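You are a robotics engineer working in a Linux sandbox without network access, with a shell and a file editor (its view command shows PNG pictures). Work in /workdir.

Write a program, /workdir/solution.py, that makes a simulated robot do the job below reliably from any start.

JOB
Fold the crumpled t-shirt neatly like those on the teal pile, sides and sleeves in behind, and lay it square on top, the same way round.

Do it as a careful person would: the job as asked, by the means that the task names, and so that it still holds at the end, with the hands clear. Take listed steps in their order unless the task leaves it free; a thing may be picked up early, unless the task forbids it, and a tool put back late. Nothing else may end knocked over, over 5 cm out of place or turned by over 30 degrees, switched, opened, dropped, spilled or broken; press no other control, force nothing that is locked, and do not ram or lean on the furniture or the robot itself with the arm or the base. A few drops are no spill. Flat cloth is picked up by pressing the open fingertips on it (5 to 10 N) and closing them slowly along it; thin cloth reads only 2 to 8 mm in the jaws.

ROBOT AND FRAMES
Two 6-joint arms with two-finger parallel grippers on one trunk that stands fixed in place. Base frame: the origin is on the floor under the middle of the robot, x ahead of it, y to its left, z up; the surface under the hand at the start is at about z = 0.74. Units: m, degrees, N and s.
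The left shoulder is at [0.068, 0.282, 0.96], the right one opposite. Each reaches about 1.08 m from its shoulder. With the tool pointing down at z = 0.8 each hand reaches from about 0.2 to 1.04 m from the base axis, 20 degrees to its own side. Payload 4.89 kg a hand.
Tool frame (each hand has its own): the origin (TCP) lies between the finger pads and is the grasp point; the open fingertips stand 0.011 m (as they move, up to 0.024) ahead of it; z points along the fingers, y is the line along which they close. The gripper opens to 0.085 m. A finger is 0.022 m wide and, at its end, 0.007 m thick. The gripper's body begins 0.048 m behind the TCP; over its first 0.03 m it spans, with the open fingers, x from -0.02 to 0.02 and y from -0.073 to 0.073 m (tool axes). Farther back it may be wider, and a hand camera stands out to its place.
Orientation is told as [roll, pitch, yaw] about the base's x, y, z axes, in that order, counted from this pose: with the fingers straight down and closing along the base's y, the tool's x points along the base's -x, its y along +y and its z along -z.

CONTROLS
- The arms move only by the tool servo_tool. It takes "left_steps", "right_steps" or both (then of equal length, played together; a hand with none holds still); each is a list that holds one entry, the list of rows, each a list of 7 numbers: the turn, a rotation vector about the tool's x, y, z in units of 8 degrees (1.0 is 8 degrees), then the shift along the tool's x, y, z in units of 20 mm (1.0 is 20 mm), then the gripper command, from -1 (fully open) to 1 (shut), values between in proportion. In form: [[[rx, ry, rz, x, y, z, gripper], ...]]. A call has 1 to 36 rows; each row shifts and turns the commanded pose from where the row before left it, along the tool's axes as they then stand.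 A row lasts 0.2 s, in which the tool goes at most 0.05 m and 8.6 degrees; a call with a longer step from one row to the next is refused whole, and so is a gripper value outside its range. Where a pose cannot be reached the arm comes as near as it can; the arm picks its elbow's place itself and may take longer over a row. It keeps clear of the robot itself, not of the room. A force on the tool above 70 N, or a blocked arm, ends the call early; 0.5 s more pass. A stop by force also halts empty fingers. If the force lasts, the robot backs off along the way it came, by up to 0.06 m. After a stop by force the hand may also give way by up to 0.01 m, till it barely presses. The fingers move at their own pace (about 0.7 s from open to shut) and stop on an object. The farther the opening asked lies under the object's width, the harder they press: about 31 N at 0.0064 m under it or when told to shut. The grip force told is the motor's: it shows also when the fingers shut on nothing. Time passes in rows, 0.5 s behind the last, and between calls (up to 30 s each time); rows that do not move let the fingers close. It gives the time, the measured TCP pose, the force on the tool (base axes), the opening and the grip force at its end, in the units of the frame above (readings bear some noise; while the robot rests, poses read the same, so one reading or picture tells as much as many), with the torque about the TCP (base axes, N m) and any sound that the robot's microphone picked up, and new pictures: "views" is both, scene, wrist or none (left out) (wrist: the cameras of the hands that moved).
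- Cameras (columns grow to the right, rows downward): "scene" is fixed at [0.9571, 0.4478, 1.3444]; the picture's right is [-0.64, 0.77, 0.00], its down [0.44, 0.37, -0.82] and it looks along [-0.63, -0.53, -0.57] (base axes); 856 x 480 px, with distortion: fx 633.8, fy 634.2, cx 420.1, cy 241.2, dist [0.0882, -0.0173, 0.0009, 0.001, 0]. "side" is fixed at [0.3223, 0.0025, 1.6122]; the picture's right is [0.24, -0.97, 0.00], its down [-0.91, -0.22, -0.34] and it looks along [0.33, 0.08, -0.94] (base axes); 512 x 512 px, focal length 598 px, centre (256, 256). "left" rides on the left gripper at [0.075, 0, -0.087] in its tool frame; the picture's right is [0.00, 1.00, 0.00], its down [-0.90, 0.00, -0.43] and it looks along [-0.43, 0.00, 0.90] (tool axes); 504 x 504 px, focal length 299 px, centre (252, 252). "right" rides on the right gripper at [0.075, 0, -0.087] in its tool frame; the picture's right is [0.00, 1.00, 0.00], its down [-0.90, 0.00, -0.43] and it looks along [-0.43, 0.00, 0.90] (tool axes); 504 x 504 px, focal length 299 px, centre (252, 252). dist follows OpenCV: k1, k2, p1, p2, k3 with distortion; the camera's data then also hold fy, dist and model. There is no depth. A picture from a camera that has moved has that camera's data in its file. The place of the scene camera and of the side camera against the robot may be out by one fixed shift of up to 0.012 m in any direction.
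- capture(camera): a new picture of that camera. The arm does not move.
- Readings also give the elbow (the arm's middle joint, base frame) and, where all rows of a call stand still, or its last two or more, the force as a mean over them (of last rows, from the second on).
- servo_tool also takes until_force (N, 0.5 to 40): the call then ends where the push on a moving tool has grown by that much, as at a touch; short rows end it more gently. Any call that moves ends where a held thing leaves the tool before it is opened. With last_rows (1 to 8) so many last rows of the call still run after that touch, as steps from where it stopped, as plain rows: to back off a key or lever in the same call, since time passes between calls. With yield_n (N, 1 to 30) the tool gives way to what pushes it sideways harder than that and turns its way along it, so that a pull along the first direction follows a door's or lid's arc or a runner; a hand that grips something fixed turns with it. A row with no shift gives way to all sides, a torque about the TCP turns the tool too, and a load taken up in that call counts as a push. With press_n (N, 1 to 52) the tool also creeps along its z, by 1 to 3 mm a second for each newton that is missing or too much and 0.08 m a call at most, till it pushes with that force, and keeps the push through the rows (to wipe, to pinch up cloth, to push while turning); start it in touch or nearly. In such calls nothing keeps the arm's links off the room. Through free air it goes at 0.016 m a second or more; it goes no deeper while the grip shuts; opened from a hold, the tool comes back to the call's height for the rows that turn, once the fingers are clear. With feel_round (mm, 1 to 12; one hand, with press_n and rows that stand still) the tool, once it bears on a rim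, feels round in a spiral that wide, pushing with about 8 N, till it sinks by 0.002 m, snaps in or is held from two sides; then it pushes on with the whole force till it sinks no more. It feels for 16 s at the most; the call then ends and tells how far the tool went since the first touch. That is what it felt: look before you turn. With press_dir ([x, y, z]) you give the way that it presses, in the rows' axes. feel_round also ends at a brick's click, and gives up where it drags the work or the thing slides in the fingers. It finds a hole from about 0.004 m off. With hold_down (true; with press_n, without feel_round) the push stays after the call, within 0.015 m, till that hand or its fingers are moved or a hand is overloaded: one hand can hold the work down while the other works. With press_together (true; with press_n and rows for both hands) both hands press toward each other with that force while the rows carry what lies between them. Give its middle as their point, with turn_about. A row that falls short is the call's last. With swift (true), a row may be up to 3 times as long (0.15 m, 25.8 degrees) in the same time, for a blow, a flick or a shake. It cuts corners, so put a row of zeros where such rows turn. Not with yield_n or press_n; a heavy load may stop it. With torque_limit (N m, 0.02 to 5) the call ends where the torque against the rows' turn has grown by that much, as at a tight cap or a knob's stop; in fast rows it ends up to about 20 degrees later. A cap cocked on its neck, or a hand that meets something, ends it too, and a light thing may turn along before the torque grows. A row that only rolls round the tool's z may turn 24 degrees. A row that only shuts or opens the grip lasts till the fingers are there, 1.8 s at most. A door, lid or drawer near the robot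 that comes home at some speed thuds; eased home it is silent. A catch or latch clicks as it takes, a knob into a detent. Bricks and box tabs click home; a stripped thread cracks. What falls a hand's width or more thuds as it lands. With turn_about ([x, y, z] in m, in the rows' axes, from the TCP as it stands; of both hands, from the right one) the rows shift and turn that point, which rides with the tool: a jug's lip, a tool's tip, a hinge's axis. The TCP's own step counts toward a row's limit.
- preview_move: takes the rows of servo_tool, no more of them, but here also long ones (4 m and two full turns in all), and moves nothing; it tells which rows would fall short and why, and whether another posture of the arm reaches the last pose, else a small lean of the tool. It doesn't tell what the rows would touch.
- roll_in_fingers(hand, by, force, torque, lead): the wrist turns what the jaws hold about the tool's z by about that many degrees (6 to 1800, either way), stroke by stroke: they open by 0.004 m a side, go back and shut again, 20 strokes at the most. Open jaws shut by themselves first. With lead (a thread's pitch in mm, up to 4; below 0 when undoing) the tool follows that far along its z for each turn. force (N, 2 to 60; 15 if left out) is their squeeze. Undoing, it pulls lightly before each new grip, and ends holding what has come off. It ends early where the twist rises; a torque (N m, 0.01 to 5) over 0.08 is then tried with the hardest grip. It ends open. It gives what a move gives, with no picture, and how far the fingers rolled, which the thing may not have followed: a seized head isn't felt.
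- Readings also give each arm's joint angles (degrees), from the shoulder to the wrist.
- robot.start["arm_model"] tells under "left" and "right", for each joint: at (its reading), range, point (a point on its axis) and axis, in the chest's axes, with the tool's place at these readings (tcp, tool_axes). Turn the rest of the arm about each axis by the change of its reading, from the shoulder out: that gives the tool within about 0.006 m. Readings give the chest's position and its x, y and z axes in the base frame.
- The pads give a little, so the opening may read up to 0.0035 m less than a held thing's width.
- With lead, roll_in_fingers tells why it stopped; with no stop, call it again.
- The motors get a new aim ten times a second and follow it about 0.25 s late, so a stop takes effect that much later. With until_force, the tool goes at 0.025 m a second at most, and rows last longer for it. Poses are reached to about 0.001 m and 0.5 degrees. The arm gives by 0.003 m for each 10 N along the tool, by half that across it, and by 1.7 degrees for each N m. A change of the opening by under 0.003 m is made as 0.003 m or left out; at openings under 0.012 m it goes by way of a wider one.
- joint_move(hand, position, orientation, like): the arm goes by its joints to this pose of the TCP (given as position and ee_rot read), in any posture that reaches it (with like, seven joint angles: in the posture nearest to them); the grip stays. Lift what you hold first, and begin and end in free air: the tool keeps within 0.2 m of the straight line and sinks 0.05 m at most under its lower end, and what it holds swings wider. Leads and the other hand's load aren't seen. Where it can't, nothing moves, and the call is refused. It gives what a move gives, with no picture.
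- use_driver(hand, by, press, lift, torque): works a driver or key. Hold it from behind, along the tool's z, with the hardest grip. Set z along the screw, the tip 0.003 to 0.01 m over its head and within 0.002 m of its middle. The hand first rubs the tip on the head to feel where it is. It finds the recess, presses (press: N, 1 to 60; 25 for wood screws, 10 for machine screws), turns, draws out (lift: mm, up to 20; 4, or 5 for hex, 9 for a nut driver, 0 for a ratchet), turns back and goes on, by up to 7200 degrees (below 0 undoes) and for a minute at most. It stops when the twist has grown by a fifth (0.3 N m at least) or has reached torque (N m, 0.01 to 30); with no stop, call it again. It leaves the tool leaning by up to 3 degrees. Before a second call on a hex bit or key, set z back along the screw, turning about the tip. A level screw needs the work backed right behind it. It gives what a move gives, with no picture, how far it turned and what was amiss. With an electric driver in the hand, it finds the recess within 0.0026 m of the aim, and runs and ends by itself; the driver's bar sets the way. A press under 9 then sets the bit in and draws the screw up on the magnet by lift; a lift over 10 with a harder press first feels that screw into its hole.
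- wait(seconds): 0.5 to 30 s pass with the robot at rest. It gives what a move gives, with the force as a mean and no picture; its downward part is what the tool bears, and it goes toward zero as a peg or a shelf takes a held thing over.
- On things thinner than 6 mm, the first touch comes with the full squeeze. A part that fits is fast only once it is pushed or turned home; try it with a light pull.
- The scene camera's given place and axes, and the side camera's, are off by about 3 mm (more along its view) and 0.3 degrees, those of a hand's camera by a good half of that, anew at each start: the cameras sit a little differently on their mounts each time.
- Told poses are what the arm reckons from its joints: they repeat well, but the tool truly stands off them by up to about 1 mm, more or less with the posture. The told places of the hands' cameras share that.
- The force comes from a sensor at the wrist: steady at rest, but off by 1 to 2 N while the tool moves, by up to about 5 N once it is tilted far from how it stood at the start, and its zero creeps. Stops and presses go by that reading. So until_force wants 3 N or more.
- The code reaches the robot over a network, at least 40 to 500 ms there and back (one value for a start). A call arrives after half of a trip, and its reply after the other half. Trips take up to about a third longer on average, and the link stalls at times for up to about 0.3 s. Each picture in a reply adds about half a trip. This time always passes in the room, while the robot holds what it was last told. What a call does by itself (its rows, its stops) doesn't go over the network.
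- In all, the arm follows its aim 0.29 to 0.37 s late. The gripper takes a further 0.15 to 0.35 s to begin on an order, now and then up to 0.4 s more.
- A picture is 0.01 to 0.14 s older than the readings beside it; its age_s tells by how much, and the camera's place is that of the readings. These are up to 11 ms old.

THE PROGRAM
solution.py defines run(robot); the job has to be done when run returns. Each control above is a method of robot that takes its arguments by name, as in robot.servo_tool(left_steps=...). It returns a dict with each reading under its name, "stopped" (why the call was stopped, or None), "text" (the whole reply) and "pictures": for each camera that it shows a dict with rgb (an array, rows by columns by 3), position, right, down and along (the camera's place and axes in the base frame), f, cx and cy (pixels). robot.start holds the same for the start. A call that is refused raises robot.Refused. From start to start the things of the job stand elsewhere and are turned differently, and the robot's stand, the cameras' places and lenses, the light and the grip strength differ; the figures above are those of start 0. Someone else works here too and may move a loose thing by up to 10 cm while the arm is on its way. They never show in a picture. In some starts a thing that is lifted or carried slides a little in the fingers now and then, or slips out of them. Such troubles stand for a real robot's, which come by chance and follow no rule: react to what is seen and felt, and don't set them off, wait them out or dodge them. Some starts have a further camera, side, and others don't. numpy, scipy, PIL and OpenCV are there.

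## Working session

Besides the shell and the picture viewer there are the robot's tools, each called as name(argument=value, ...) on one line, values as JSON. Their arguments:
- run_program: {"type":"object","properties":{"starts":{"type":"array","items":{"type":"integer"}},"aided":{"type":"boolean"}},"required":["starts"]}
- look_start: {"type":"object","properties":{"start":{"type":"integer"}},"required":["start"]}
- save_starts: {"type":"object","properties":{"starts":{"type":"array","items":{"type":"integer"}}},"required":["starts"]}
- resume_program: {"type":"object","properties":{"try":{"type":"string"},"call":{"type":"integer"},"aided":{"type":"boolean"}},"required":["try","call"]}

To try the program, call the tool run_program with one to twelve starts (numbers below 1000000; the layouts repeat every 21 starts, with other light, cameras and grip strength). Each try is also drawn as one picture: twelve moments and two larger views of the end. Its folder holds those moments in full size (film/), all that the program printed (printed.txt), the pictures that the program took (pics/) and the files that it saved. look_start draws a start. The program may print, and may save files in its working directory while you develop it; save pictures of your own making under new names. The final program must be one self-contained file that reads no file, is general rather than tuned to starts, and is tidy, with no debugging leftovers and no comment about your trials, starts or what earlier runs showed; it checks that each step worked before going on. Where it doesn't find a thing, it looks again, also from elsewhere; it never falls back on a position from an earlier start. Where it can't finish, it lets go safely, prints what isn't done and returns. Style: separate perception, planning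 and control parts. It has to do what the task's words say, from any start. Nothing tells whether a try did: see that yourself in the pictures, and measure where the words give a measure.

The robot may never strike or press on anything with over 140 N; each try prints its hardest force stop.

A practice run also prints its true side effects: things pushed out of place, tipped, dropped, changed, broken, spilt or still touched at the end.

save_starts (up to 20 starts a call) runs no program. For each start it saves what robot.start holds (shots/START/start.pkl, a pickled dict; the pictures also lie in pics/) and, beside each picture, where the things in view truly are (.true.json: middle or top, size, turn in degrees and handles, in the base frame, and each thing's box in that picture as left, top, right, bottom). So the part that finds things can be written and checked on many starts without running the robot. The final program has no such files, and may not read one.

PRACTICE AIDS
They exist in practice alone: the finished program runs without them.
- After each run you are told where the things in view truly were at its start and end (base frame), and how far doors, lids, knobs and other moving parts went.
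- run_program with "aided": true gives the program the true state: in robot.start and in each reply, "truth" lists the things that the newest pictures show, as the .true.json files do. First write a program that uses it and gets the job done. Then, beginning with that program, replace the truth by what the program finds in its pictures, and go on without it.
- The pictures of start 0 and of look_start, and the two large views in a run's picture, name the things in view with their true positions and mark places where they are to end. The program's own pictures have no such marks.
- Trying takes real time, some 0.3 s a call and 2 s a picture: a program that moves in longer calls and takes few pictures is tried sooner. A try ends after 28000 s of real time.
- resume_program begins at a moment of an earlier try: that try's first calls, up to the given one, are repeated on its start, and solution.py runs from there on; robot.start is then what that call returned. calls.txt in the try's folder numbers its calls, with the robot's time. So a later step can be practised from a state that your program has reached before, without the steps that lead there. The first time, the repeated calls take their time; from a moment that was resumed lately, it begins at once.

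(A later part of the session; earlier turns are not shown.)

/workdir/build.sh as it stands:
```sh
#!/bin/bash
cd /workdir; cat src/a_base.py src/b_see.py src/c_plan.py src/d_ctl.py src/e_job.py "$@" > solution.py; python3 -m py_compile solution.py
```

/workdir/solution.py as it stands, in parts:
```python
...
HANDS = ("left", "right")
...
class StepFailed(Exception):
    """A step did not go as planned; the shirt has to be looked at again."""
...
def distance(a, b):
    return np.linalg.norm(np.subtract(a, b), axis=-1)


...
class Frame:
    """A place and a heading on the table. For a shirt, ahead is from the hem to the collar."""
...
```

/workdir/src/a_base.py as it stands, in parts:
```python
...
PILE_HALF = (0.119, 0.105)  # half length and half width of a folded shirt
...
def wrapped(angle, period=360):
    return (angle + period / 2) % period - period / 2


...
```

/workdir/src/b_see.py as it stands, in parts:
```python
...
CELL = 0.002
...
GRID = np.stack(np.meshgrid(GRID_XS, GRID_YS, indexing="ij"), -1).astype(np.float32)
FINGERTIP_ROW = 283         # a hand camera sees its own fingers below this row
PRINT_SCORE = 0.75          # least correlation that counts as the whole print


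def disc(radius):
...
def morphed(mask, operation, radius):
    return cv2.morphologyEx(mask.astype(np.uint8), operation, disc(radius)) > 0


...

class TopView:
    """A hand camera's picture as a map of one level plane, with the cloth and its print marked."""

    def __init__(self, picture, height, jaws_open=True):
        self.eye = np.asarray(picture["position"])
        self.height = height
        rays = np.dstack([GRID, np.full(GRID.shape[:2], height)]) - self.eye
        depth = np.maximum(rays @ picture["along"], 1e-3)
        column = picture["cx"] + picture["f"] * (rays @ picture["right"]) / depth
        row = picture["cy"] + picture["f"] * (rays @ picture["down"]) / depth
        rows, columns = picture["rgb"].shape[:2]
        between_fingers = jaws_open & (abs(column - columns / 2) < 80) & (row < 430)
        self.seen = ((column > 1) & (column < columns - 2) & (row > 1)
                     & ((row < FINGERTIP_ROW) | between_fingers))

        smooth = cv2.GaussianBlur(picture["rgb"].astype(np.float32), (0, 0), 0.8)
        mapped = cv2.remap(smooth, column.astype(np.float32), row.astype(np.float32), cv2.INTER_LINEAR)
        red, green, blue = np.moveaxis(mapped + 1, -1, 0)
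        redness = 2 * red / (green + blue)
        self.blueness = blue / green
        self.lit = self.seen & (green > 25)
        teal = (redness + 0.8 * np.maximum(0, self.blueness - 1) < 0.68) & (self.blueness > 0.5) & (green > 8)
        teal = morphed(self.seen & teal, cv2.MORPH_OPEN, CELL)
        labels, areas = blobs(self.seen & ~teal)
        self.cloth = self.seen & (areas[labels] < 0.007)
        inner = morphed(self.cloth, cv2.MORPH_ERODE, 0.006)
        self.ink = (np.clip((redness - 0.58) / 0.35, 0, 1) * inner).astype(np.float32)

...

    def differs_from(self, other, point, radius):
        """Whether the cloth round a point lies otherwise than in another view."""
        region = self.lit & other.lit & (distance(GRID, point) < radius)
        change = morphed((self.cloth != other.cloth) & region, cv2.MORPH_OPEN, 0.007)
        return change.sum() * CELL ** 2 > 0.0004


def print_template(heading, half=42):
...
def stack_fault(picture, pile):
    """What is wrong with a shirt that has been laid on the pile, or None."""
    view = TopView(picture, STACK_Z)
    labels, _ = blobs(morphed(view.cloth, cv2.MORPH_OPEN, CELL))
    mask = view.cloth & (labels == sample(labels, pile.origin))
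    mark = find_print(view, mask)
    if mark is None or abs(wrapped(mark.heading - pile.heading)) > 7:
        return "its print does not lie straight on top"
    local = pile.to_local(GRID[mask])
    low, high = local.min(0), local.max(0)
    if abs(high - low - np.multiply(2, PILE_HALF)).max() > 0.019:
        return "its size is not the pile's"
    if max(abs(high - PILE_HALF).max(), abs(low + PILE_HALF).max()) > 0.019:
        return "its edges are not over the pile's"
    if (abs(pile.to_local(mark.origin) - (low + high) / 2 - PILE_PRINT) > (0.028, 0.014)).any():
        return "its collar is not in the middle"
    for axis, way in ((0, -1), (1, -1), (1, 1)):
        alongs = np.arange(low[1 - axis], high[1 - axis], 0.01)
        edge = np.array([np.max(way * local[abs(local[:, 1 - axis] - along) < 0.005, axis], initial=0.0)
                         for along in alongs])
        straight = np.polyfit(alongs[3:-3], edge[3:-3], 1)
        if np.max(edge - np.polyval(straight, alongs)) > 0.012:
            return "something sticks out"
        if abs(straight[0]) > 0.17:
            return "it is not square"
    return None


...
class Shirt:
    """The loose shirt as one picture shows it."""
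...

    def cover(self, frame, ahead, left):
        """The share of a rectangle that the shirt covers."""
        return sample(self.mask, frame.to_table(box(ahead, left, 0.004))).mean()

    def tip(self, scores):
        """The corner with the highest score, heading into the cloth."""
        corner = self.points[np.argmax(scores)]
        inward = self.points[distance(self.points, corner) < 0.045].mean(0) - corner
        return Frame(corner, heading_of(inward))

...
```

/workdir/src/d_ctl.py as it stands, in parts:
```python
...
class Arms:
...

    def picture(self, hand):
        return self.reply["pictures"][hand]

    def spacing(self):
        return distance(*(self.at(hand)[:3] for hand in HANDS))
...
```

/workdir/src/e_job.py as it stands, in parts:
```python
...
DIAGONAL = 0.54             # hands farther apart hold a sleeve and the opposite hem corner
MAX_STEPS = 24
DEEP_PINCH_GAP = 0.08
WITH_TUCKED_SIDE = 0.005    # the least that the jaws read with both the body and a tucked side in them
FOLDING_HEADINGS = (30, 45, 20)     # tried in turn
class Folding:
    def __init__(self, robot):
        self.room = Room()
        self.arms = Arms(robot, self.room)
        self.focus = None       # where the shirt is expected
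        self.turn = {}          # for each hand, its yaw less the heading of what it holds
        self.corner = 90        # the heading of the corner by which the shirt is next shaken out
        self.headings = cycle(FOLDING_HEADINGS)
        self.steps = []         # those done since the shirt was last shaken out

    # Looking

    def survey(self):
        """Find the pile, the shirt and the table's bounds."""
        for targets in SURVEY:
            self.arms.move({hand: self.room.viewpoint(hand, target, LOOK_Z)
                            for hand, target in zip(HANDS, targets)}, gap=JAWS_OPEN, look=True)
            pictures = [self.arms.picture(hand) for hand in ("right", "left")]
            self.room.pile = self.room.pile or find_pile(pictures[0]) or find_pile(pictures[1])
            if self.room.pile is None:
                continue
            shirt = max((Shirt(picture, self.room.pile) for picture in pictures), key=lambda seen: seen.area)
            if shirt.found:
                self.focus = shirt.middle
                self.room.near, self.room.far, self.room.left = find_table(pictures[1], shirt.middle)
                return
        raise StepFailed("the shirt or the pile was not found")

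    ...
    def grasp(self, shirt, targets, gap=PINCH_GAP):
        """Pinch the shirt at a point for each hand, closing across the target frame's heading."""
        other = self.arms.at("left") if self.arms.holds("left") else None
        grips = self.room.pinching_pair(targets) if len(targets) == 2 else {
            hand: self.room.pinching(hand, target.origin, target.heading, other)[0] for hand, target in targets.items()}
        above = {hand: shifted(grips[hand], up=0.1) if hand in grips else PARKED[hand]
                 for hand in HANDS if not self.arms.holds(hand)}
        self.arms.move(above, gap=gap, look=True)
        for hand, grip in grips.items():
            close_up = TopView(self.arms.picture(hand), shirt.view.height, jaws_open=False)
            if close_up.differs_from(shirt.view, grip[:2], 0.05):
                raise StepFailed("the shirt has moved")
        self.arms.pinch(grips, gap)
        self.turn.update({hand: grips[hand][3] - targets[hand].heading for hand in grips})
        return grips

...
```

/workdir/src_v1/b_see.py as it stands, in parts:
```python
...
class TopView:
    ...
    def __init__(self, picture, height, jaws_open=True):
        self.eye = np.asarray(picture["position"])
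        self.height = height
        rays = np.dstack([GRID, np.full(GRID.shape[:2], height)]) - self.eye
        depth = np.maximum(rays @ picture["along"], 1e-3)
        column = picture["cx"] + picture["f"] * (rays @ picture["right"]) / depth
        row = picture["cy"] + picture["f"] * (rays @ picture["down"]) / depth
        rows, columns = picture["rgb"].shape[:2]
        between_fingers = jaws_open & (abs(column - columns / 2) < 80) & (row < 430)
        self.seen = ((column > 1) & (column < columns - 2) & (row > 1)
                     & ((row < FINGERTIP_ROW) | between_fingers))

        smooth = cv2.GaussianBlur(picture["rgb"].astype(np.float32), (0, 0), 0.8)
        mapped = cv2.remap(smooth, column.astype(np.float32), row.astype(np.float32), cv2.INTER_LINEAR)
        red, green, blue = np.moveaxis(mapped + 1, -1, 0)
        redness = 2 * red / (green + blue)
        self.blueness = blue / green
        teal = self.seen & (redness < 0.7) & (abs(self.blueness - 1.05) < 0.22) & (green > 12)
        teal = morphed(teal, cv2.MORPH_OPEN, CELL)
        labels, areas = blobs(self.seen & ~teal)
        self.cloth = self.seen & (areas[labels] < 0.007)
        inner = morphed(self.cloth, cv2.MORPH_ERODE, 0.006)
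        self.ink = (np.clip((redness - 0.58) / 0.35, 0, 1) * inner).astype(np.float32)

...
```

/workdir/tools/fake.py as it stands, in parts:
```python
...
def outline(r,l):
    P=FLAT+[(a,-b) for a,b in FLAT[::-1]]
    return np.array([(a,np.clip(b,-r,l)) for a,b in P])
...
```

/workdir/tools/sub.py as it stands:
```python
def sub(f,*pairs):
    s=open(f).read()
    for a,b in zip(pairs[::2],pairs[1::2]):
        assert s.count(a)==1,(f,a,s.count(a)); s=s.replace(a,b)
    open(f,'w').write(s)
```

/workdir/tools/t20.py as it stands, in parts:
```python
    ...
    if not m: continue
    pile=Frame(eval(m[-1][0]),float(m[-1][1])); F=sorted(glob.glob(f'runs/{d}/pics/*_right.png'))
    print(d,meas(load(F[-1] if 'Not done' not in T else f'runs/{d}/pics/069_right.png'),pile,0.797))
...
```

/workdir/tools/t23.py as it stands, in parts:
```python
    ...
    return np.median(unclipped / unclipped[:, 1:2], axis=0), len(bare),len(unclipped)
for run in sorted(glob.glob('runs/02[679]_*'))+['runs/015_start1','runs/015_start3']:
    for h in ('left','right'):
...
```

```bash
cd /workdir; cp -r src src_v5; cat tools/sub.py; cat > /tmp/e.py <<'EOF'
import sys; sys.path.insert(0,'tools')
from sub import sub
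sub('src/b_see.py',
'''PRINT_SCORE = 0.75          # least correlation that counts as the whole print
''','''PRINT_SCORE = 0.75          # least correlation that counts as the whole print
TABLE_COLOUR = (1.06, 1.0, 0.9)     # red, green and blue, in a camera with no colour cast
''',
'''class TopView:
''','''def white_balance(picture):
    """The gains that take out a camera's colour cast, from a picture with the table in its middle."""
    pixels = picture["rgb"][190:280, 130:370].reshape(-1, 3) + 1.0
    table = pixels[pixels[:, 0] > 0.5 * np.percentile(pixels[:, 0], 90)]
    return TABLE_COLOUR / np.median(table / table[:, 1:2], axis=0)


class TopView:
''',
'''
    def differs_from(self, other, point, radius):
        """Whether the cloth round a point lies otherwise than in another view."""
        region = self.lit & other.lit & (distance(GRID, point) < radius)
        change = morphed((self.cloth != other.cloth) & region, cv2.MORPH_OPEN, 0.007)
        return change.sum() * CELL ** 2 > 0.0004
''','',
'''    def cover(self, frame, ahead, left):
''','''    def has_moved(self, close_up, point):
        """Whether a close-up shows the cloth round a point otherwise, at any height that it may have."""
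        flat = self.outline and self.outline.spread_out
        change = self.view.lit & (distance(GRID, point) < 0.05)
        for rise in [0.0] if flat else [0.0, 0.025, 0.05]:
            view = TopView(close_up, self.view.height + rise, jaws_open=False)
            change &= view.lit & (view.cloth != self.view.cloth)
        return morphed(change, cv2.MORPH_OPEN, 0.007).sum() * CELL ** 2 > 0.0004

    def cover(self, frame, ahead, left):
''','< 0.68) &','< 0.7) &')
sub('src/d_ctl.py','''    def picture(self, hand):
        return self.reply["pictures"][hand]

''','')
s=open('src/e_job.py').read().replace('self.arms.picture(','self.picture('); open('src/e_job.py','w').write(s)
sub('src/e_job.py',
'''        self.steps = []         # those done since the shirt was last shaken out

    # Looking
''','''        self.steps = []         # those done since the shirt was last shaken out
        self.gains = {}         # each hand camera's white balance
        self.alarms = 0         # how often the shirt seemed to have moved

    # Looking

    def picture(self, hand):
        """A hand camera's newest picture, without its colour cast."""
        picture = self.arms.reply["pictures"][hand]
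        return {**picture, "rgb": picture["rgb"] * self.gains.setdefault(hand, white_balance(picture))}
''',
'''        for hand, grip in grips.items():
            close_up = TopView(self.picture(hand), shirt.view.height, jaws_open=False)
            if close_up.differs_from(shirt.view, grip[:2], 0.05):
                raise StepFailed("the shirt has moved")
''','''        if self.alarms < MAX_ALARMS and any(shirt.has_moved(self.picture(hand), grips[hand][:2]) for hand in grips):
            self.alarms += 1
            raise StepFailed("the shirt has moved")
''','MAX_STEPS = 24\n','MAX_STEPS = 24\nMAX_ALARMS = 3              # if the shirt seems to move more often, the close-ups are not trusted\n')
EOF
python /tmp/e.py; ./build.sh src/z_dev.py tools/r1.py
cat > tools/t24.py <<'EOF'
# replay the has_moved check and compare masks with and without white balance
import sys,json,glob,re,os
exec(open('solution.py').read())
def load(f,g=1):
    c=json.load(open(f[:-4]+'.json')); c['rgb']=cv2.imread(f)[...,::-1]*g; return c
for run in sys.argv[1:]:
    txt=open(f'runs/{run}/printed.txt').read()
    m=re.search(r'pile \(\[([^\]]*)\], ([-\d.]+)\)',txt); pile=Frame(eval(m[1]),float(m[2])); near=float(re.search(r'ROOM (\S+)',txt)[1]) if 'ROOM ' in txt else 0
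    G={h:white_balance(load(f'runs/{run}/pics/001_{h}.png')) for h in HANDS}
    files=sorted(glob.glob(f'runs/{run}/pics/*_left.png')+glob.glob(f'runs/{run}/pics/*_right.png'))[4:60]
    out=[]; shirt=None
    for f in files:
        h='left' if 'left' in f else 'right'; c=load(f,G[h])
        if c['position'][2]>1.33:
            shirt=Shirt(c,pile,near); s0=Shirt(load(f),pile,near)
            if shirt.found and s0.found and (abs(shirt.area/s0.area-1)>0.03 or (shirt.mark is None)!=(s0.mark is None)): out.append(f'{f[-13:-4]} area {s0.area:.3f}>{shirt.area:.3f} mark {s0.mark is not None}>{shirt.mark is not None}')
        elif c['position'][2]<1.0 and shirt is not None and shirt.found:
            # fingertip point
            R=np.array([c['right'],c['down'],c['along']]); tip=np.array(c['position'])+R.T@np.array([0,0.075*0.9-0.112*0.43,0.075*0.43+0.112*0.9])
            if shirt.has_moved(c,tip[:2]): out.append(f'{f[-13:-4]} MOVED')
    print(run,{h[0]:G[h].round(2).tolist() for h in G},out,flush=True)
EOF
for r in 029_start10 029_start2 029_start19 029_start4 029_start7 029_start14 027_start9 027_start5 026_start6 026_start8 026_start17 027_start11; do echo $r; done | xargs -P 6 -n 1 python tools/t24.py
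```

```text
def sub(f,*pairs):
    s=open(f).read()
    for a,b in zip(pairs[::2],pairs[1::2]):
        assert s.count(a)==1,(f,a,s.count(a)); s=s.replace(a,b)
    open(f,'w').write(s)
029_start14 {'l': [0.98, 1.0, 1.02], 'r': [1.02, 1.0, 0.97]} []
029_start4 {'l': [0.98, 1.0, 1.01], 'r': [1.02, 1.0, 0.98]} []
029_start2 {'l': [1.12, 1.0, 0.99], 'r': [0.97, 1.0, 1.02]} ['/085_left area 0.027>0.025 mark False>False', '/086_left area 0.028>0.027 mark False>False', '/094_left area 0.029>0.028 mark False>False', '/102_left area 0.030>0.027 mark False>False', '/110_left area 0.030>0.027 mark False>False', '/118_left area 0.030>0.027 mark False>False', '/126_left area 0.030>0.027 mark False>False']
029_start19 {'l': [0.86, 1.0, 1.14], 'r': [1.07, 1.0, 0.96]} ['/002_left area 0.031>0.033 mark False>False', '/118_left area 0.062>0.065 mark False>False', '/119_left area 0.065>0.069 mark False>False']
029_start7 {'l': [0.96, 1.0, 1.06], 'r': [1.01, 1.0, 1.01]} ['/086_left area 0.022>0.024 mark False>False']
029_start10 {'l': [1.02, 1.0, 1.04], 'r': [0.85, 1.0, 1.14]} ['012_right area 0.052>0.058 mark False>False', '031_right area 0.042>0.059 mark False>False', '050_right area 0.039>0.062 mark False>False', '069_right area 0.040>0.063 mark False>False', '087_right area 0.055>0.066 mark False>False', '104_right area 0.058>0.068 mark False>False', '121_right area 0.065>0.070 mark False>False']
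027_start5 {'l': [1.0, 1.0, 1.03], 'r': [1.0, 1.0, 0.99]} []
027_start9 {'l': [0.97, 1.0, 0.98], 'r': [1.04, 1.0, 0.94]} []
026_start6 {'l': [1.05, 1.0, 0.96], 'r': [1.01, 1.0, 0.98]} ['011_right area 0.071>0.067 mark True>False']
026_start8 {'l': [0.99, 1.0, 0.98], 'r': [0.98, 1.0, 0.98]} []
027_start11 {'l': [0.95, 1.0, 1.08], 'r': [0.98, 1.0, 1.03]} []
026_start17 {'l': [1.05, 1.0, 0.96], 'r': [1.06, 1.0, 0.94]} []
```

```bash
cd /workdir; cat > tools/t25.py <<'EOF'
# show teal score for pictures: run,pic
import sys,json,glob,re,os
exec(open('solution.py').read())
def load(f,g=1):
    c=json.load(open(f[:-4]+'.json')); c['rgb']=cv2.imread(f)[...,::-1]*g; return c
rows=[]
for a in sys.argv[1:]:
    d,p=a.split(','); h=p.split('_')[1]
    g=white_balance(load(f'{d}/pics/001_{h}.png' if d.startswith('runs') else f'{d}/pics/{p}.png'))
    c=load(f'{d}/pics/{p}.png',g); sm=cv2.GaussianBlur(c['rgb'].astype(np.float32),(0,0),0.8)+1
    r,gg,b=np.moveaxis(sm,-1,0); sc=2*r/(gg+b)+0.8*np.maximum(0,b/gg-1)
    vis=cv2.applyColorMap(np.clip((sc-0.3)/0.8*255,0,255).astype(np.uint8),cv2.COLORMAP_JET); vis[(sc<0.7)&(b/gg>0.5)&(gg>8)]//=2
    rows.append(np.vstack([np.clip(c['rgb'],0,255).astype(np.uint8)[:300,:,::-1],vis[:300]]))
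while len(rows)%3: rows.append(rows[0]*0)
cv2.imwrite('view/a.jpg',np.vstack([np.hstack(rows[i:i+3]) for i in range(0,len(rows),3)]),[cv2.IMWRITE_JPEG_QUALITY,88])
EOF
python tools/t25.py runs/026_start6,011_right runs/029_start2,085_left runs/029_start10,224_right shots/1007,000_right shots/1002,000_right shots/1008,000_right
```

```text
(no output)
```

View /workdir/view/a.jpg

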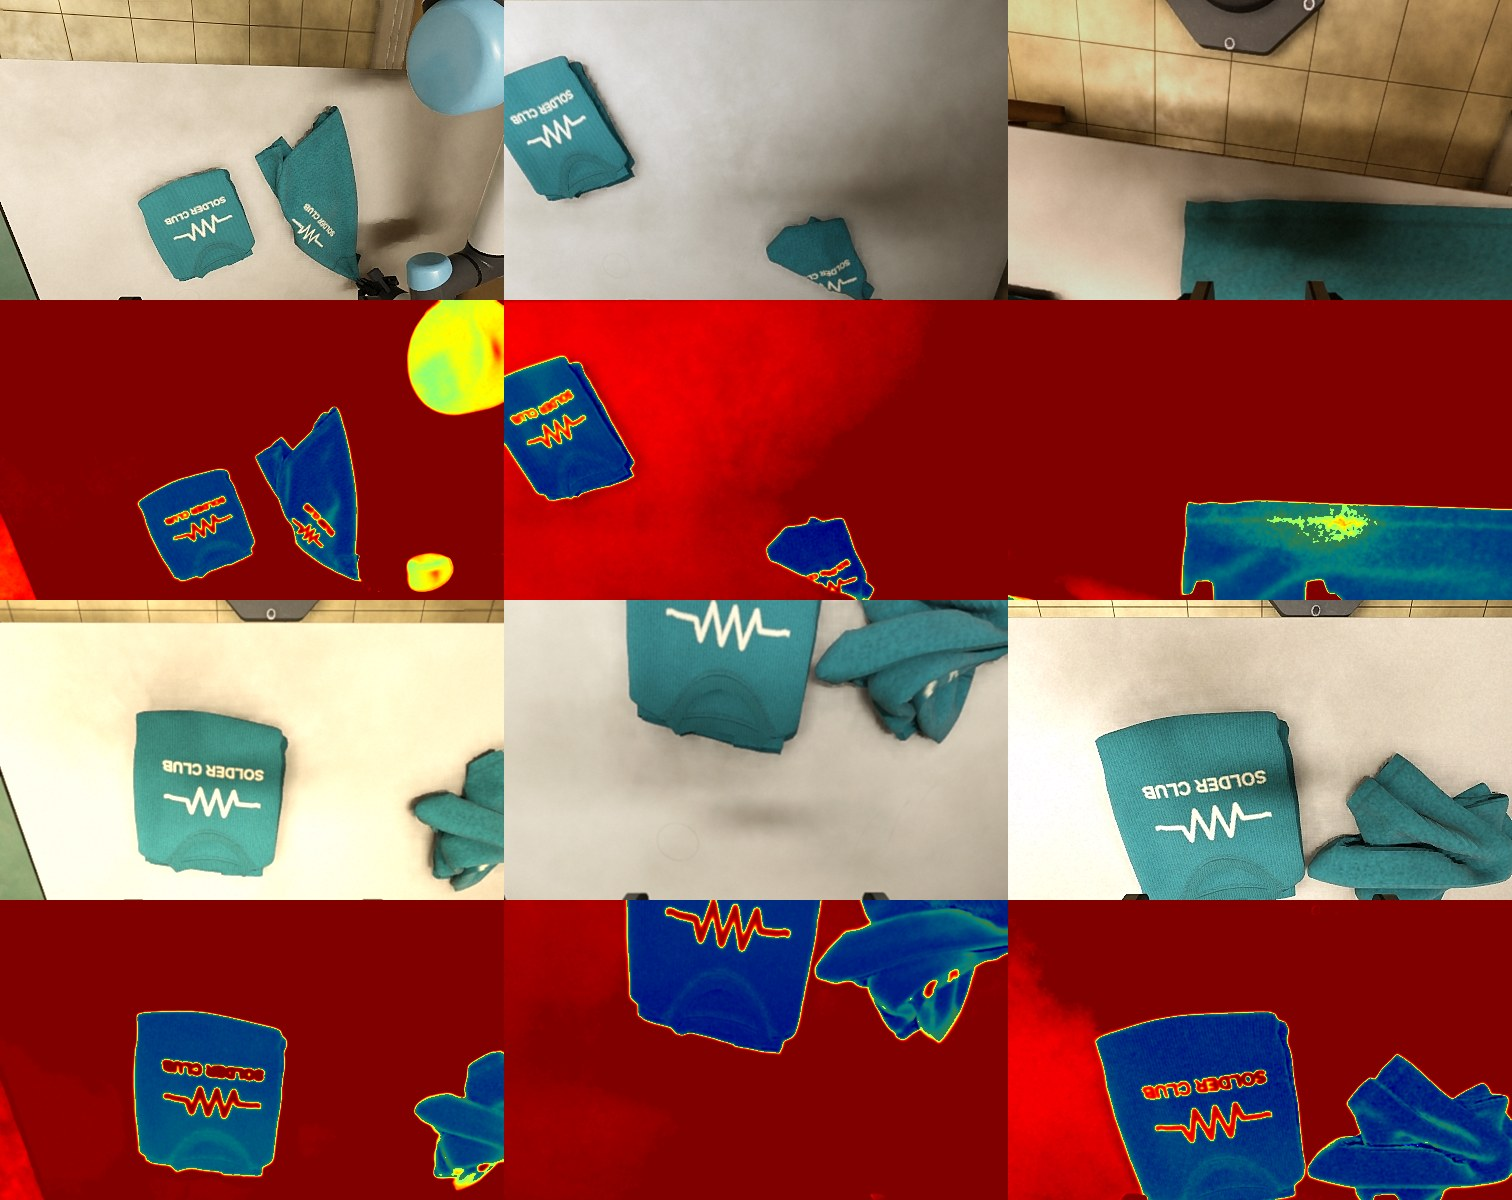

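```bash
cd /workdir; cat > tools/t26.py <<'EOF'
import sys,json,glob,re,os
exec(open('solution.py').read())
def load(f,g=1):
    c=json.load(open(f[:-4]+'.json')); c['rgb']=cv2.imread(f)[...,::-1]*g; return c
import matplotlib; matplotlib.use('Agg')
EOF
cat > tools/t26.py <<'EOF'
import sys,json,glob,re,os
exec(open('solution.py').read())
def load(f,g=1):
    c=json.load(open(f[:-4]+'.json')); c['rgb']=cv2.imread(f)[...,::-1]*g; return c
H=np.zeros((300,300))
for d in sorted(glob.glob('runs/02[679]_*')):
    G={h:white_balance(load(f'{d}/pics/001_{h}.png')) for h in HANDS}
    for f in sorted(glob.glob(f'{d}/pics/*_left.png')+glob.glob(f'{d}/pics/*_right.png'))[2:26]:
        c=load(f,G['left' if 'left' in f else 'right']); sm=cv2.GaussianBlur(c['rgb'].astype(np.float32),(0,0),0.8)[:283]+1
        r,g,b=np.moveaxis(sm,-1,0); flat=cv2.morphologyEx(g,cv2.MORPH_GRADIENT,np.ones((5,5)))<0.25*g
        m=(g>15)&flat
        H+=np.histogram2d((b/g)[m],(2*r/(g+b))[m],300,[[0.3,1.5],[0.2,1.4]])[0]
im=cv2.applyColorMap((np.log1p(H)/np.log1p(H.max())*255).astype(np.uint8)[::-1],cv2.COLORMAP_JET); im=cv2.resize(im,(900,900),interpolation=0)
for v in np.arange(0.3,1.41,0.1):
    x=int((v-0.2)/1.2*900); cv2.line(im,(x,0),(x,900),(90,90,90),1); cv2.putText(im,f'{v:.1f}',(x,890),0,0.5,(255,255,255),1)
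    y=int(900-(v-0.3)/1.2*900); cv2.line(im,(0,y),(900,y),(90,90,90),1); cv2.putText(im,f'{v:.1f}',(0,y),0,0.5,(255,255,255),1)
cv2.imwrite('view/a.jpg',im)
EOF
python tools/t26.py
```

```text
(no output)
```

View /workdir/view/a.jpg

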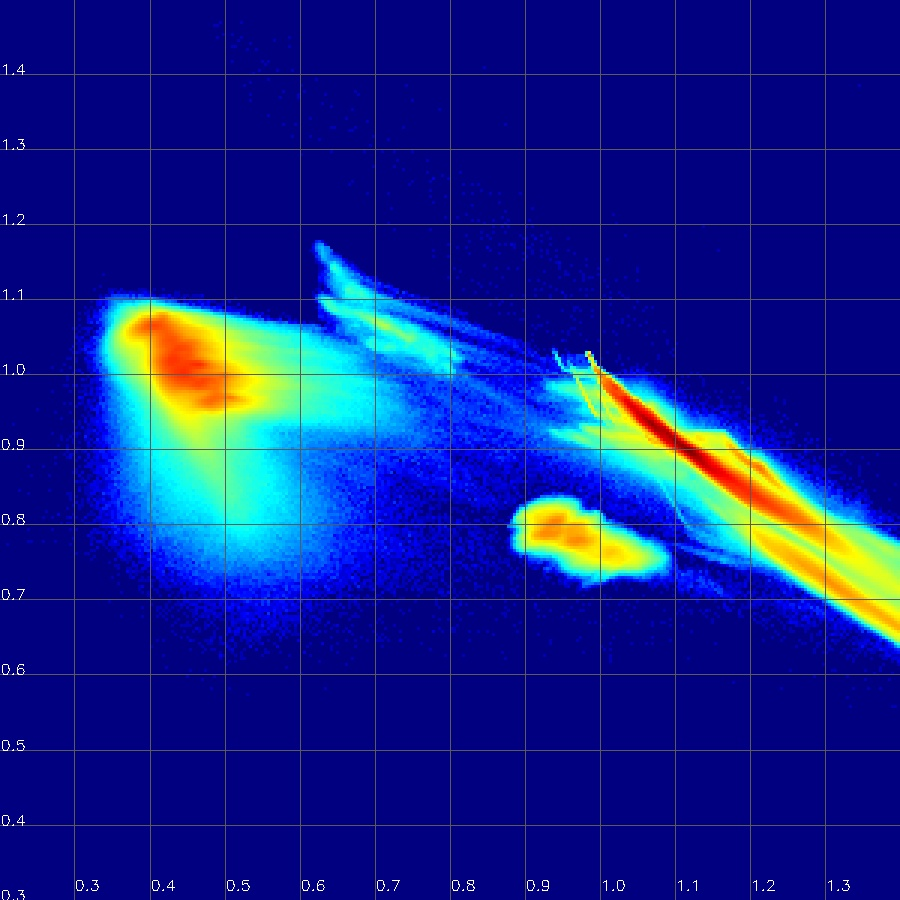

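```bash
cd /workdir; cat > /tmp/e.py <<'EOF'
import sys; sys.path.insert(0,'tools')
from sub import sub
sub('src/b_see.py','redness + 0.8 * np.maximum(0, self.blueness - 1) < 0.7)','redness + 1.3 * np.maximum(0, self.blueness - 0.97) < 0.75)',
'np.multiply(2, PILE_HALF)).max() > 0.019','np.multiply(2, PILE_HALF)).max() > NEAT',
'abs(low + PILE_HALF).max()) > 0.019','abs(low + PILE_HALF).max()) > NEAT',
'> (0.028, 0.014)).any()','> (0.028, 0.018)).any()',
'''straight, alongs)) > 0.012:''','''straight, alongs)) > STICKING_OUT:''',
'abs(wrapped(mark.heading - pile.heading)) > 7','abs(wrapped(mark.heading - pile.heading)) > 9',
'abs(straight[0]) > 0.17','abs(straight[0]) > 0.2',
'TABLE_COLOUR = (1.06','''NEAT = 0.025                # how far a neat shirt's size and edges may be from the pile's
STICKING_OUT = 0.015        # how far anything may stick out of a neat shirt
TABLE_COLOUR = (1.06''')
EOF
python /tmp/e.py; ./build.sh src/z_dev.py tools/r1.py; cat tools/ends.py; cat tools/t16.py; grep -n INSPECT -B2 runs/029_start{2,4,7,14,19}/printed.txt | grep inspect | cut -c1-100
```

```text
import sys,glob,re; sys.path.insert(0,'tools')
from geo import *
ims=[]
def pic(d,T):
    F=sorted(glob.glob(f'runs/{d}/pics/*_right.png'))
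    t=re.findall(r'inspect t=(\S+).*?\| r \[(.*?)\]',T)
    if 'Not done' not in T or not t: return F[-1]
    P=np.array(eval(t[-1][1]))
    return next(f for f in F if 1.2<json.load(open(f[:-4]+'.json'))['position'][2]<1.3 and int(f[-13:-10])>60)
for d in sys.argv[1:]:
    T=open(f'runs/{d}/printed.txt').read(); m=re.findall(r'INSPECT \w+ pile \(\[(.*?)\], (.*?)\)',T)
    if not m: continue
    p=np.array(eval(m[-1][0])); h=float(m[-1][1]); f=pic(d,T)
    c=json.load(open(f[:-4]+'.json')); c['rgb']=cv2.imread(f); H=0.23; res=0.0008
    o=ortho(c,0.8,(p[0]-H,p[0]+H),(p[1]-H,p[1]+H),res); n=o.shape[0]
    o=cv2.warpAffine(o,cv2.getRotationMatrix2D((n/2,n/2),-h,1),(n,n)); k=int(0.165/res); o=o[n//2-k:n//2+k,n//2-k:n//2+k].copy()
    g=np.clip(o*(100/np.median(o[k-60:k+60,k-60:k+60,1])),0,255).astype(np.uint8)
    for a,b,col in((.122,.1075,(0,0,255)),):
        cv2.rectangle(g,(int(k-b/res),int(k-a/res)),(int(k+b/res),int(k+a/res)),col,1)
    cv2.putText(g,d,(3,14),0,0.5,(255,0,0),1); ims.append(g)
cols=3 if len(ims)>4 else len(ims) if len(ims)<4 else 2
while len(ims)%cols: ims.append(ims[0]*0)
cv2.imwrite('view/a.jpg',np.vstack([np.hstack(ims[i:i+cols]) for i in range(0,len(ims),cols)]))
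exec(open('solution.py').read())
import json,glob,re,sys
def pic(f):
    c=json.load(open(f+'.json')); c={k:(np.array(v) if isinstance(v,list) else v) for k,v in c.items()}; c['rgb']=cv2.imread(f+'.png')[...,::-1]; return c
for d in sys.argv[1:]:
    T=open(f'runs/{d}/printed.txt').read(); m=re.findall(r'INSPECT \w+ pile \(\[(.*?)\], (.*?)\)',T)
    if m: print(d,_sf(pic(sorted(glob.glob(f'runs/{d}/pics/*_right.png'))[-1][:-4]),Frame(eval(m[-1][0]),float(m[-1][1]))))
runs/029_start2/printed.txt-65-[48] work/stack/inspect t=187.1 real=1050 l [0.481, 0.36, 1.124] [0, 
runs/029_start4/printed.txt-74-[54] work/stack/inspect t=207.0 real=1273 l [0.48, 0.36, 1.125] [0, 0
runs/029_start7/printed.txt-65-[48] work/stack/inspect t=194.6 real=1131 l [0.479, 0.359, 1.127] [0,
runs/029_start7/printed.txt-158-[118] work/stack/inspect t=471.6 real=2574 l [0.48, 0.359, 1.126] [0
runs/029_start14/printed.txt-74-[54] work/stack/inspect t=215.5 real=1254 l [0.479, 0.36, 1.124] [0,
runs/029_start14/printed.txt-200-[154] work/stack/inspect t=617.3 real=3186 l [0.48, 0.361, 1.124] [
runs/029_start19/printed.txt-89-[72] work/stack/inspect t=287.3 real=1779 l [0.48, 0.361, 1.124] [0,
```

run_program(starts=[21,22,24,33,37,39,38,31,25,40,27,23])

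```text
start 21: the program ran to its end; ended at 194 s after 48 calls; force stops 0; side effects: none; picture: runs/031_start21/film.png
truly, at the start (base frame, m): teal t-shirt middle [0.633, 0.031, 0.766], its own corners (two of the hem, then the upper outer ends) [[0.579, 0.006, 0.746], [0.603, 0.054, 0.742], [0.644, -0.002, 0.741], [0.627, 0.177, 0.747]], the middle of its top edge [0.672, 0.071, 0.742], 20% lying open; folded teal t-shirt middle [0.587, -0.219, 0.771], turned -82.0 degrees; folded teal t-shirt middle [0.599, -0.207, 0.75], turned -84.0 degrees
truly, at the end (base frame, m): teal t-shirt middle [0.585, -0.216, 0.796], its own corners (two of the hem, then the upper outer ends) [[0.689, -0.146, 0.789], [0.71, -0.253, 0.79], [0.609, -0.191, 0.799], [0.64, -0.237, 0.795]], the middle of its top edge [0.7, -0.191, 0.788], 28% lying open; folded teal t-shirt middle [0.587, -0.219, 0.771], turned -82.0 degrees; folded teal t-shirt middle [0.599, -0.207, 0.75], turned -84.0 degrees
work/stack/grasp/pinch/press t=175.7 real=1998 l [0.632, 0.16, 0.769] [0, 0, -63] F7 g6.6 | r [0.686, 0.054, 0.769] [0, 0, 117] F7 g8.0 
[44] work/stack t=181.8 real=2146 l [0.707, -0.132, 1.059] [4, -5, -82] F2 g6.6 | r [0.727, -0.259, 1.059] [0, 0, 98] F1 g7.3 
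HOVER ([0.59, -0.219], 8.5)
HOVER ([0.59, -0.217], 8.5)
[46] work/stack t=187.2 real=2276 l [0.476, -0.17, 0.82] [40, 0, -82] F1 g6.6 | r [0.494, -0.294, 0.821] [-40, 0, 98] F2 g7.3 
[47] work/stack/release t=190.1 real=2333 l [0.446, -0.175, 0.89] [40, 0, -82] F1 g21.7 | r [0.466, -0.299, 0.892] [-34, 1, 98] F2 g22.4 
[48] work/stack/inspect t=194.2 real=2340 l [0.479, 0.36, 1.127] [0, 0, 0] F1 g85.1 | r [0.665, -0.217, 1.175] [0, 10, 0] F1 g85.1 
INSPECT True pile ([0.59, -0.217], 8.5) print ([0.008, -0.001], np.float64(0.5)) extent [-0.119 -0.102] [0.127 0.109] None
WIDTHS [(0.096, -0.1, 0.196), (0.1, -0.099, 0.199), (0.104, -0.1, 0.205), (0.109, -0.102, 0.211), (0.107, -0.101, 0.208)]
The t-shirt lies folded on the pile.
............................................................................................................................................................................................................................................................................................................................................................................................................................................................................................................................................................................................................................................................................................................................................................................................................................................................................................................................................................................................................................................................................................................................................................................................................................................................................................................................................................................................................................................................................................................................................................

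start 22: the program ran to its end; ended at 1260 s after 275 calls; force stops 0; side effects: none; picture: runs/031_start22/film.png
truly, at the start (base frame, m): teal t-shirt middle [0.838, 0.317, 0.766], its own corners (two of the hem, then the upper outer ends) [[0.778, 0.314, 0.746], [0.819, 0.349, 0.742], [0.836, 0.282, 0.741], [0.886, 0.455, 0.747]], the middle of its top edge [0.889, 0.339, 0.742], 20% lying open; folded teal t-shirt middle [0.716, -0.076, 0.771], turned -92.0 degrees; folded teal t-shirt middle [0.725, -0.074, 0.75], turned -94.0 degrees
truly, at the end (base frame, m): teal t-shirt middle [0.816, 0.308, 0.754], its own corners (two of the hem, then the upper outer ends) [[0.715, 0.141, 0.742], [0.775, 0.231, 0.75], [1.036, 0.517, 0.752], [0.624, 0.23, 0.741]], the middle of its top edge [0.813, 0.417, 0.742], 36% lying open
0.043, 1.304] [14, -4, 0] F1 g85.1 
[270] work/shake_out/grasp_corner/grasp t=1237.5 real=9431 l [0.693, 0.292, 0.868] [0, 0, 1] F1 g40.3 | r [0.479, -0.36, 1.126] [0, 0, 0] F0 g39.9 
[271] work/shake_out/grasp_corner/grasp/pinch t=1239.8 real=9436 l [0.693, 0.292, 0.767] [0, 0, 1] F1 g40.3 | r [0.479, -0.36, 1.126] [0, 0, 0] F0 g39.9 
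[272] work/shake_out/grasp_corner/grasp/pinch/press t=1243.2 real=9458 l [0.694, 0.293, 0.767] [0, 0, 1] F6 g3.5 | r [0.479, -0.36, 1.126] [0, 0, 0] F1 g39.9 
[273] work/shake_out/lay_aside/trail t=1253.8 real=9512 l [0.755, 0.271, 1.137] [0, 0, -140] F1 g3.5 | r [0.481, -0.361, 1.124] [0, 0, 0] F0 g39.9 
[274] work/shake_out/lay_aside/trail t=1257.0 real=9528 l [1.016, 0.499, 0.794] [10, 14, -139] F1 g3.5 | r [0.48, -0.36, 1.125] [0, 0, 0] F0 g39.9 
[275] work/shake_out/lay_aside/release t=1260.0 real=9537 l [1.016, 0.498, 0.864] [10, 15, -139] F1 g34.7 | r [0.48, -0.36, 1.125] [0, 0, 0] F1 g39.9 
Not done: the t-shirt does not lie folded on the pile.
............................................................................................................................................................................................................................................................................................................................................................................................................................................................................................................................................................................................................................................................................................................................................................................................................................................................................................................................................................................................................................................................................................................................................................................................................................................................................................................................................................................................................................................................................................................................................................

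start 24: the program ran to its end; ended at 239 s after 55 calls; force stops 0; side effects: none; picture: runs/031_start24/film.png
truly, at the start (base frame, m): teal t-shirt middle [0.707, 0.321, 0.766], its own corners (two of the hem, then the upper outer ends) [[0.656, 0.29, 0.746], [0.675, 0.34, 0.742], [0.722, 0.29, 0.741], [0.682, 0.465, 0.747]], the middle of its top edge [0.74, 0.366, 0.742], 20% lying open; folded teal t-shirt middle [0.655, -0.054, 0.771], turned -103.0 degrees; folded teal t-shirt middle [0.665, -0.056, 0.75], turned -106.0 degrees
truly, at the end (base frame, m): teal t-shirt middle [0.65, -0.056, 0.795], its own corners (two of the hem, then the upper outer ends) [[0.784, -0.02, 0.789], [0.745, -0.149, 0.791], [0.704, -0.037, 0.795], [0.688, -0.112, 0.8]], the middle of its top edge [0.762, -0.079, 0.791], 27% lying open; folded teal t-shirt middle [0.655, -0.054, 0.771], turned -103.0 degrees; folded teal t-shirt middle [0.665, -0.056, 0.75], turned -106.0 degrees

[50] work/stack/grasp/pinch/press t=220.2 real=2232 l [0.656, 0.314, 0.769] [0, 0, -62] F7 g7.3 | r [0.714, 0.208, 0.768] [0, 0, 118] F7 g6.8 
[51] work/stack t=226.7 real=2358 l [0.795, -0.027, 1.056] [6, -2, -104] F1 g7.3 | r [0.765, -0.15, 1.058] [0, 0, 76] F0 g6.5 
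HOVER ([0.658, -0.054], -13.5)
HOVER None
[53] work/stack t=231.9 real=2413 l [0.569, 0.031, 0.821] [40, 0, -104] F3 g6.8 | r [0.537, -0.092, 0.821] [-40, 0, 76] F1 g6.5 
[54] work/stack/release t=234.6 real=2431 l [0.54, 0.038, 0.891] [40, 0, -104] F3 g21.6 | r [0.508, -0.085, 0.89] [-40, 0, 76] F2 g22.4 
[55] work/stack/inspect t=238.7 real=2434 l [0.48, 0.36, 1.125] [0, 0, 0] F0 g85.3 | r [0.688, -0.057, 1.175] [0, 5, 0] F1 g84.8 
INSPECT True pile ([0.656, -0.058], -14.0) print ([0.007, -0.004], np.float64(0.0)) extent [-0.122 -0.116] [0.116 0.106] None
WIDTHS [(0.093, -0.097, 0.19), (0.093, -0.099, 0.192), (0.099, -0.105, 0.204), (0.105, -0.113, 0.218), (0.106, -0.116, 0.222)]
The t-shirt lies folded on the pile.
............................................................................................................................................................................................................................................................................................................................................................................................................................................................................................................................................................................................................................................................................................................................................................................................................................................................................................................................................................................................................................................................................................................................................................................................................................................................................................................................................................................................................................................................................................................................................................

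start 33: the program ran to its end; ended at 228 s after 48 calls; force stops 0; side effects: none; picture: runs/031_start33/film.png
truly, at the start (base frame, m): teal t-shirt middle [0.769, 0.331, 0.766], its own corners (two of the hem, then the upper outer ends) [[0.727, 0.289, 0.746], [0.734, 0.342, 0.742], [0.791, 0.303, 0.741], [0.713, 0.466, 0.747]], the middle of its top edge [0.792, 0.381, 0.742], 20% lying open; folded teal t-shirt middle [0.808, -0.065, 0.771], turned -65.0 degrees; folded teal t-shirt middle [0.815, -0.056, 0.75], turned -68.0 degrees
truly, at the end (base frame, m): teal t-shirt middle [0.808, -0.074, 0.795], its own corners (two of the hem, then the upper outer ends) [[0.908, 0.028, 0.787], [0.934, -0.073, 0.793], [0.84, -0.035, 0.799], [0.843, -0.099, 0.793]], the middle of its top edge [0.908, -0.018, 0.794], 28% lying open; folded teal t-shirt middle [0.807, -0.065, 0.771], turned -65.0 degrees; folded teal t-shirt middle [0.815, -0.056, 0.75], turned -68.0 degrees
3] work/stack/grasp/pinch/press t=210.3 real=2461 l [0.736, 0.24, 0.768] [0, 0, -63] F6 g6.8 | r [0.792, 0.13, 0.769] [0, -8, 117] F6 g7.2 
[44] work/stack t=215.6 real=2501 l [0.896, 0.047, 1.056] [12, -13, -67] F1 g6.8 | r [0.946, -0.079, 1.056] [-24, -7, 115] F2 g6.8 
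HOVER ([0.81, -0.061], 25.0)
HOVER None
[46] work/stack t=220.4 real=2535 l [0.688, -0.052, 0.82] [40, 0, -66] F1 g6.8 | r [0.741, -0.172, 0.821] [-40, -6, 119] F2 g6.8 
[47] work/stack/release t=223.0 real=2550 l [0.661, -0.064, 0.89] [40, 0, -66] F1 g21.6 | r [0.712, -0.184, 0.89] [-40, -6, 119] F2 g21.6 
[48] work/stack/inspect t=227.4 real=2553 l [0.478, 0.358, 1.127] [0, 0, 0] F0 g85.2 | r [0.759, -0.067, 1.175] [0, -3, 0] F1 g84.8 
INSPECT True pile ([0.81, -0.067], 24.0) print ([0.009, -0.01], np.float64(-0.5)) extent [-0.119 -0.116] [0.127 0.101] None
WIDTHS [(0.096, -0.097, 0.193), (0.098, -0.104, 0.202), (0.1, -0.11, 0.21), (0.101, -0.115, 0.216), (0.096, -0.113, 0.209)]
The t-shirt lies folded on the pile.
............................................................................................................................................................................................................................................................................................................................................................................................................................................................................................................................................................................................................................................................................................................................................................................................................................................................................................................................................................................................................................................................................................................................................................................................................................................................................................................................................................................................................................................................................................................................................................

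start 37: the program ran to its end; ended at 225 s after 55 calls; force stops 0; side effects: none; picture: runs/031_start37/film.png
truly, at the start (base frame, m): teal t-shirt middle [0.803, 0.268, 0.766], its own corners (two of the hem, then the upper outer ends) [[0.751, 0.239, 0.746], [0.773, 0.288, 0.742], [0.817, 0.235, 0.741], [0.788, 0.413, 0.747]], the middle of its top edge [0.84, 0.31, 0.742], 20% lying open; folded teal t-shirt middle [0.677, -0.075, 0.771], turned -95.0 degrees; folded teal t-shirt middle [0.686, -0.077, 0.75], turned -97.0 degrees
truly, at the end (base frame, m): teal t-shirt middle [0.673, -0.079, 0.796], its own corners (two of the hem, then the upper outer ends) [[0.789, -0.03, 0.786], [0.786, -0.155, 0.791], [0.732, -0.067, 0.787], [0.727, -0.112, 0.802]], the middle of its top edge [0.786, -0.088, 0.789], 28% lying open; folded teal t-shirt middle [0.677, -0.075, 0.771], turned -95.0 degrees; folded teal t-shirt middle [0.686, -0.077, 0.75], turned -97.0 degrees
50] work/stack/grasp/pinch/press t=206.7 real=2400 l [0.647, 0.306, 0.768] [1, 0, -56] F6 g8.3 | r [0.715, 0.208, 0.768] [0, 0, 125] F6 g7.2 
[51] work/stack t=213.3 real=2457 l [0.81, -0.022, 1.057] [11, -6, -95] F1 g7.7 | r [0.804, -0.151, 1.055] [0, 0, 85] F1 g6.4 
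HOVER ([0.681, -0.071], -4.5)
HOVER None
[53] work/stack t=218.5 real=2492 l [0.578, -0.004, 0.821] [40, 0, -95] F3 g7.7 | r [0.566, -0.13, 0.822] [-40, 0, 85] F2 g6.4 
[54] work/stack/release t=221.2 real=2506 l [0.548, -0.001, 0.891] [40, 0, -95] F3 g22.4 | r [0.537, -0.127, 0.892] [-40, 0, 85] F3 g22.4 
[55] work/stack/inspect t=225.1 real=2509 l [0.48, 0.361, 1.123] [0, 0, 0] F1 g85.1 | r [0.711, -0.078, 1.176] [0, 5, 0] F1 g85.1 
INSPECT True pile ([0.679, -0.077], -5.0) print ([0.009, -0.011], np.float64(-1.0)) extent [-0.12  -0.117] [0.117 0.109] None
WIDTHS [(0.092, -0.099, 0.191), (0.095, -0.106, 0.201), (0.101, -0.114, 0.215), (0.108, -0.116, 0.223), (0.109, -0.115, 0.223)]
The t-shirt lies folded on the pile.
............................................................................................................................................................................................................................................................................................................................................................................................................................................................................................................................................................................................................................................................................................................................................................................................................................................................................................................................................................................................................................................................................................................................................................................................................................................................................................................................................................................................................................................................................................................................................................

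start 39: the program ran to its end; ended at 194 s after 48 calls; force stops 0; side effects: none; picture: runs/031_start39/film.png
truly, at the start (base frame, m): teal t-shirt middle [0.621, -0.026, 0.766], its own corners (two of the hem, then the upper outer ends) [[0.563, -0.039, 0.746], [0.597, 0.003, 0.742], [0.625, -0.06, 0.741], [0.645, 0.118, 0.747]], the middle of its top edge [0.667, 0.005, 0.742], 20% lying open; folded teal t-shirt middle [0.649, -0.378, 0.771], turned -88.0 degrees; folded teal t-shirt middle [0.658, -0.373, 0.75], turned -91.0 degrees
truly, at the end (base frame, m): teal t-shirt middle [0.649, -0.375, 0.795], its own corners (two of the hem, then the upper outer ends) [[0.755, -0.345, 0.788], [0.735, -0.431, 0.792], [0.698, -0.389, 0.811], [0.708, -0.376, 0.797]], the middle of its top edge [0.765, -0.36, 0.781], 29% lying open; folded teal t-shirt middle [0.649, -0.378, 0.771], turned -88.0 degrees; folded teal t-shirt middle [0.658, -0.373, 0.75], turned -91.0 degrees
] [0, 0, 120] F0 g80.3 
[43] work/stack/grasp/pinch/press t=175.1 real=2243 l [0.629, 0.115, 0.769] [0, 0, -60] F6 g7.0 | r [0.688, 0.012, 0.769] [0, 0, 119] F6 g7.8 
[44] work/stack t=182.0 real=2389 l [0.768, -0.302, 1.05] [31, -29, -97] F3 g6.7 | r [0.784, -0.436, 1.059] [0, 0, 92] F3 g7.0 
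HOVER None
HOVER None
[46] work/stack t=186.9 real=2441 l [0.546, -0.317, 0.82] [40, 0, -89] F3 g6.7 | r [0.548, -0.444, 0.82] [-40, 0, 91] F2 g6.7 
[47] work/stack/release t=189.7 real=2463 l [0.515, -0.317, 0.89] [40, 0, -89] F3 g21.5 | r [0.517, -0.444, 0.89] [-40, 0, 91] F2 g21.8 
[48] work/stack/inspect t=194.0 real=2467 l [0.477, 0.361, 1.122] [0, 0, 0] F1 g85.1 | r [0.725, -0.379, 1.176] [0, 10, 0] F1 g85.1 
INSPECT True pile ([0.651, -0.378], 1.5) print ([0.01, 0.006], np.float64(0.0)) extent [-0.118 -0.104] [0.123 0.116] None
WIDTHS [(0.097, -0.092, 0.188), (0.101, -0.095, 0.196), (0.108, -0.1, 0.208), (0.114, -0.104, 0.218), (0.116, -0.103, 0.218)]
The t-shirt lies folded on the pile.
............................................................................................................................................................................................................................................................................................................................................................................................................................................................................................................................................................................................................................................................................................................................................................................................................................................................................................................................................................................................................................................................................................................................................................................................................................................................................................................................................................................................................................................................................................................................................................

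start 38: the program ran to its end; ended at 215 s after 54 calls; force stops 0; side effects: none; picture: runs/031_start38/film.png
truly, at the start (base frame, m): teal t-shirt middle [0.829, 0.39, 0.766], its own corners (two of the hem, then the upper outer ends) [[0.78, 0.356, 0.746], [0.796, 0.408, 0.742], [0.846, 0.359, 0.741], [0.798, 0.533, 0.747]], the middle of its top edge [0.861, 0.436, 0.742], 20% lying open; folded teal t-shirt middle [0.697, 0.049, 0.771], turned -93.0 degrees; folded teal t-shirt middle [0.706, 0.049, 0.75], turned -96.0 degrees
truly, at the end (base frame, m): teal t-shirt middle [0.694, 0.051, 0.796], its own corners (two of the hem, then the upper outer ends) [[0.812, 0.095, 0.789], [0.765, -0.021, 0.806], [0.745, 0.054, 0.794], [0.757, 0.027, 0.808]], the middle of its top edge [0.819, 0.039, 0.781], 29% lying open; folded teal t-shirt middle [0.697, 0.049, 0.771], turned -93.0 degrees; folded teal t-shirt middle [0.706, 0.049, 0.75], turned -96.0 degrees
k/grasp/pinch/press t=197.7 real=2107 l [0.597, 0.384, 0.769] [0, 0, -62] F6 g7.8 | r [0.655, 0.275, 0.769] [0, -8, 118] F7 g8.9 
[50] work/stack t=203.5 real=2244 l [0.834, 0.103, 1.059] [0, 0, -94] F0 g6.7 | r [0.822, -0.028, 1.057] [-5, -11, 87] F0 g8.1 
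HOVER ([0.701, 0.052], -3.0)
HOVER ([0.699, 0.048], -3.5)
[52] work/stack t=208.5 real=2355 l [0.597, 0.118, 0.821] [40, 0, -94] F3 g6.3 | r [0.588, -0.01, 0.821] [-40, -6, 91] F1 g8.1 
[53] work/stack/release t=211.1 real=2379 l [0.568, 0.119, 0.89] [40, 0, -94] F2 g21.5 | r [0.558, -0.007, 0.891] [-40, -6, 91] F1 g21.8 
[54] work/stack/inspect t=214.9 real=2382 l [0.48, 0.36, 1.125] [0, 0, 0] F0 g85.1 | r [0.668, 0.046, 1.175] [0, -1, 0] F1 g85.1 
INSPECT True pile ([0.699, 0.048], -4.0) print ([0.016, -0.005], np.float64(-3.5)) extent [-0.123 -0.114] [0.126 0.106] None
WIDTHS [(0.1, -0.103, 0.202), (0.099, -0.101, 0.201), (0.105, -0.112, 0.217), (0.106, -0.112, 0.219), (0.105, -0.11, 0.215)]
The t-shirt lies folded on the pile.
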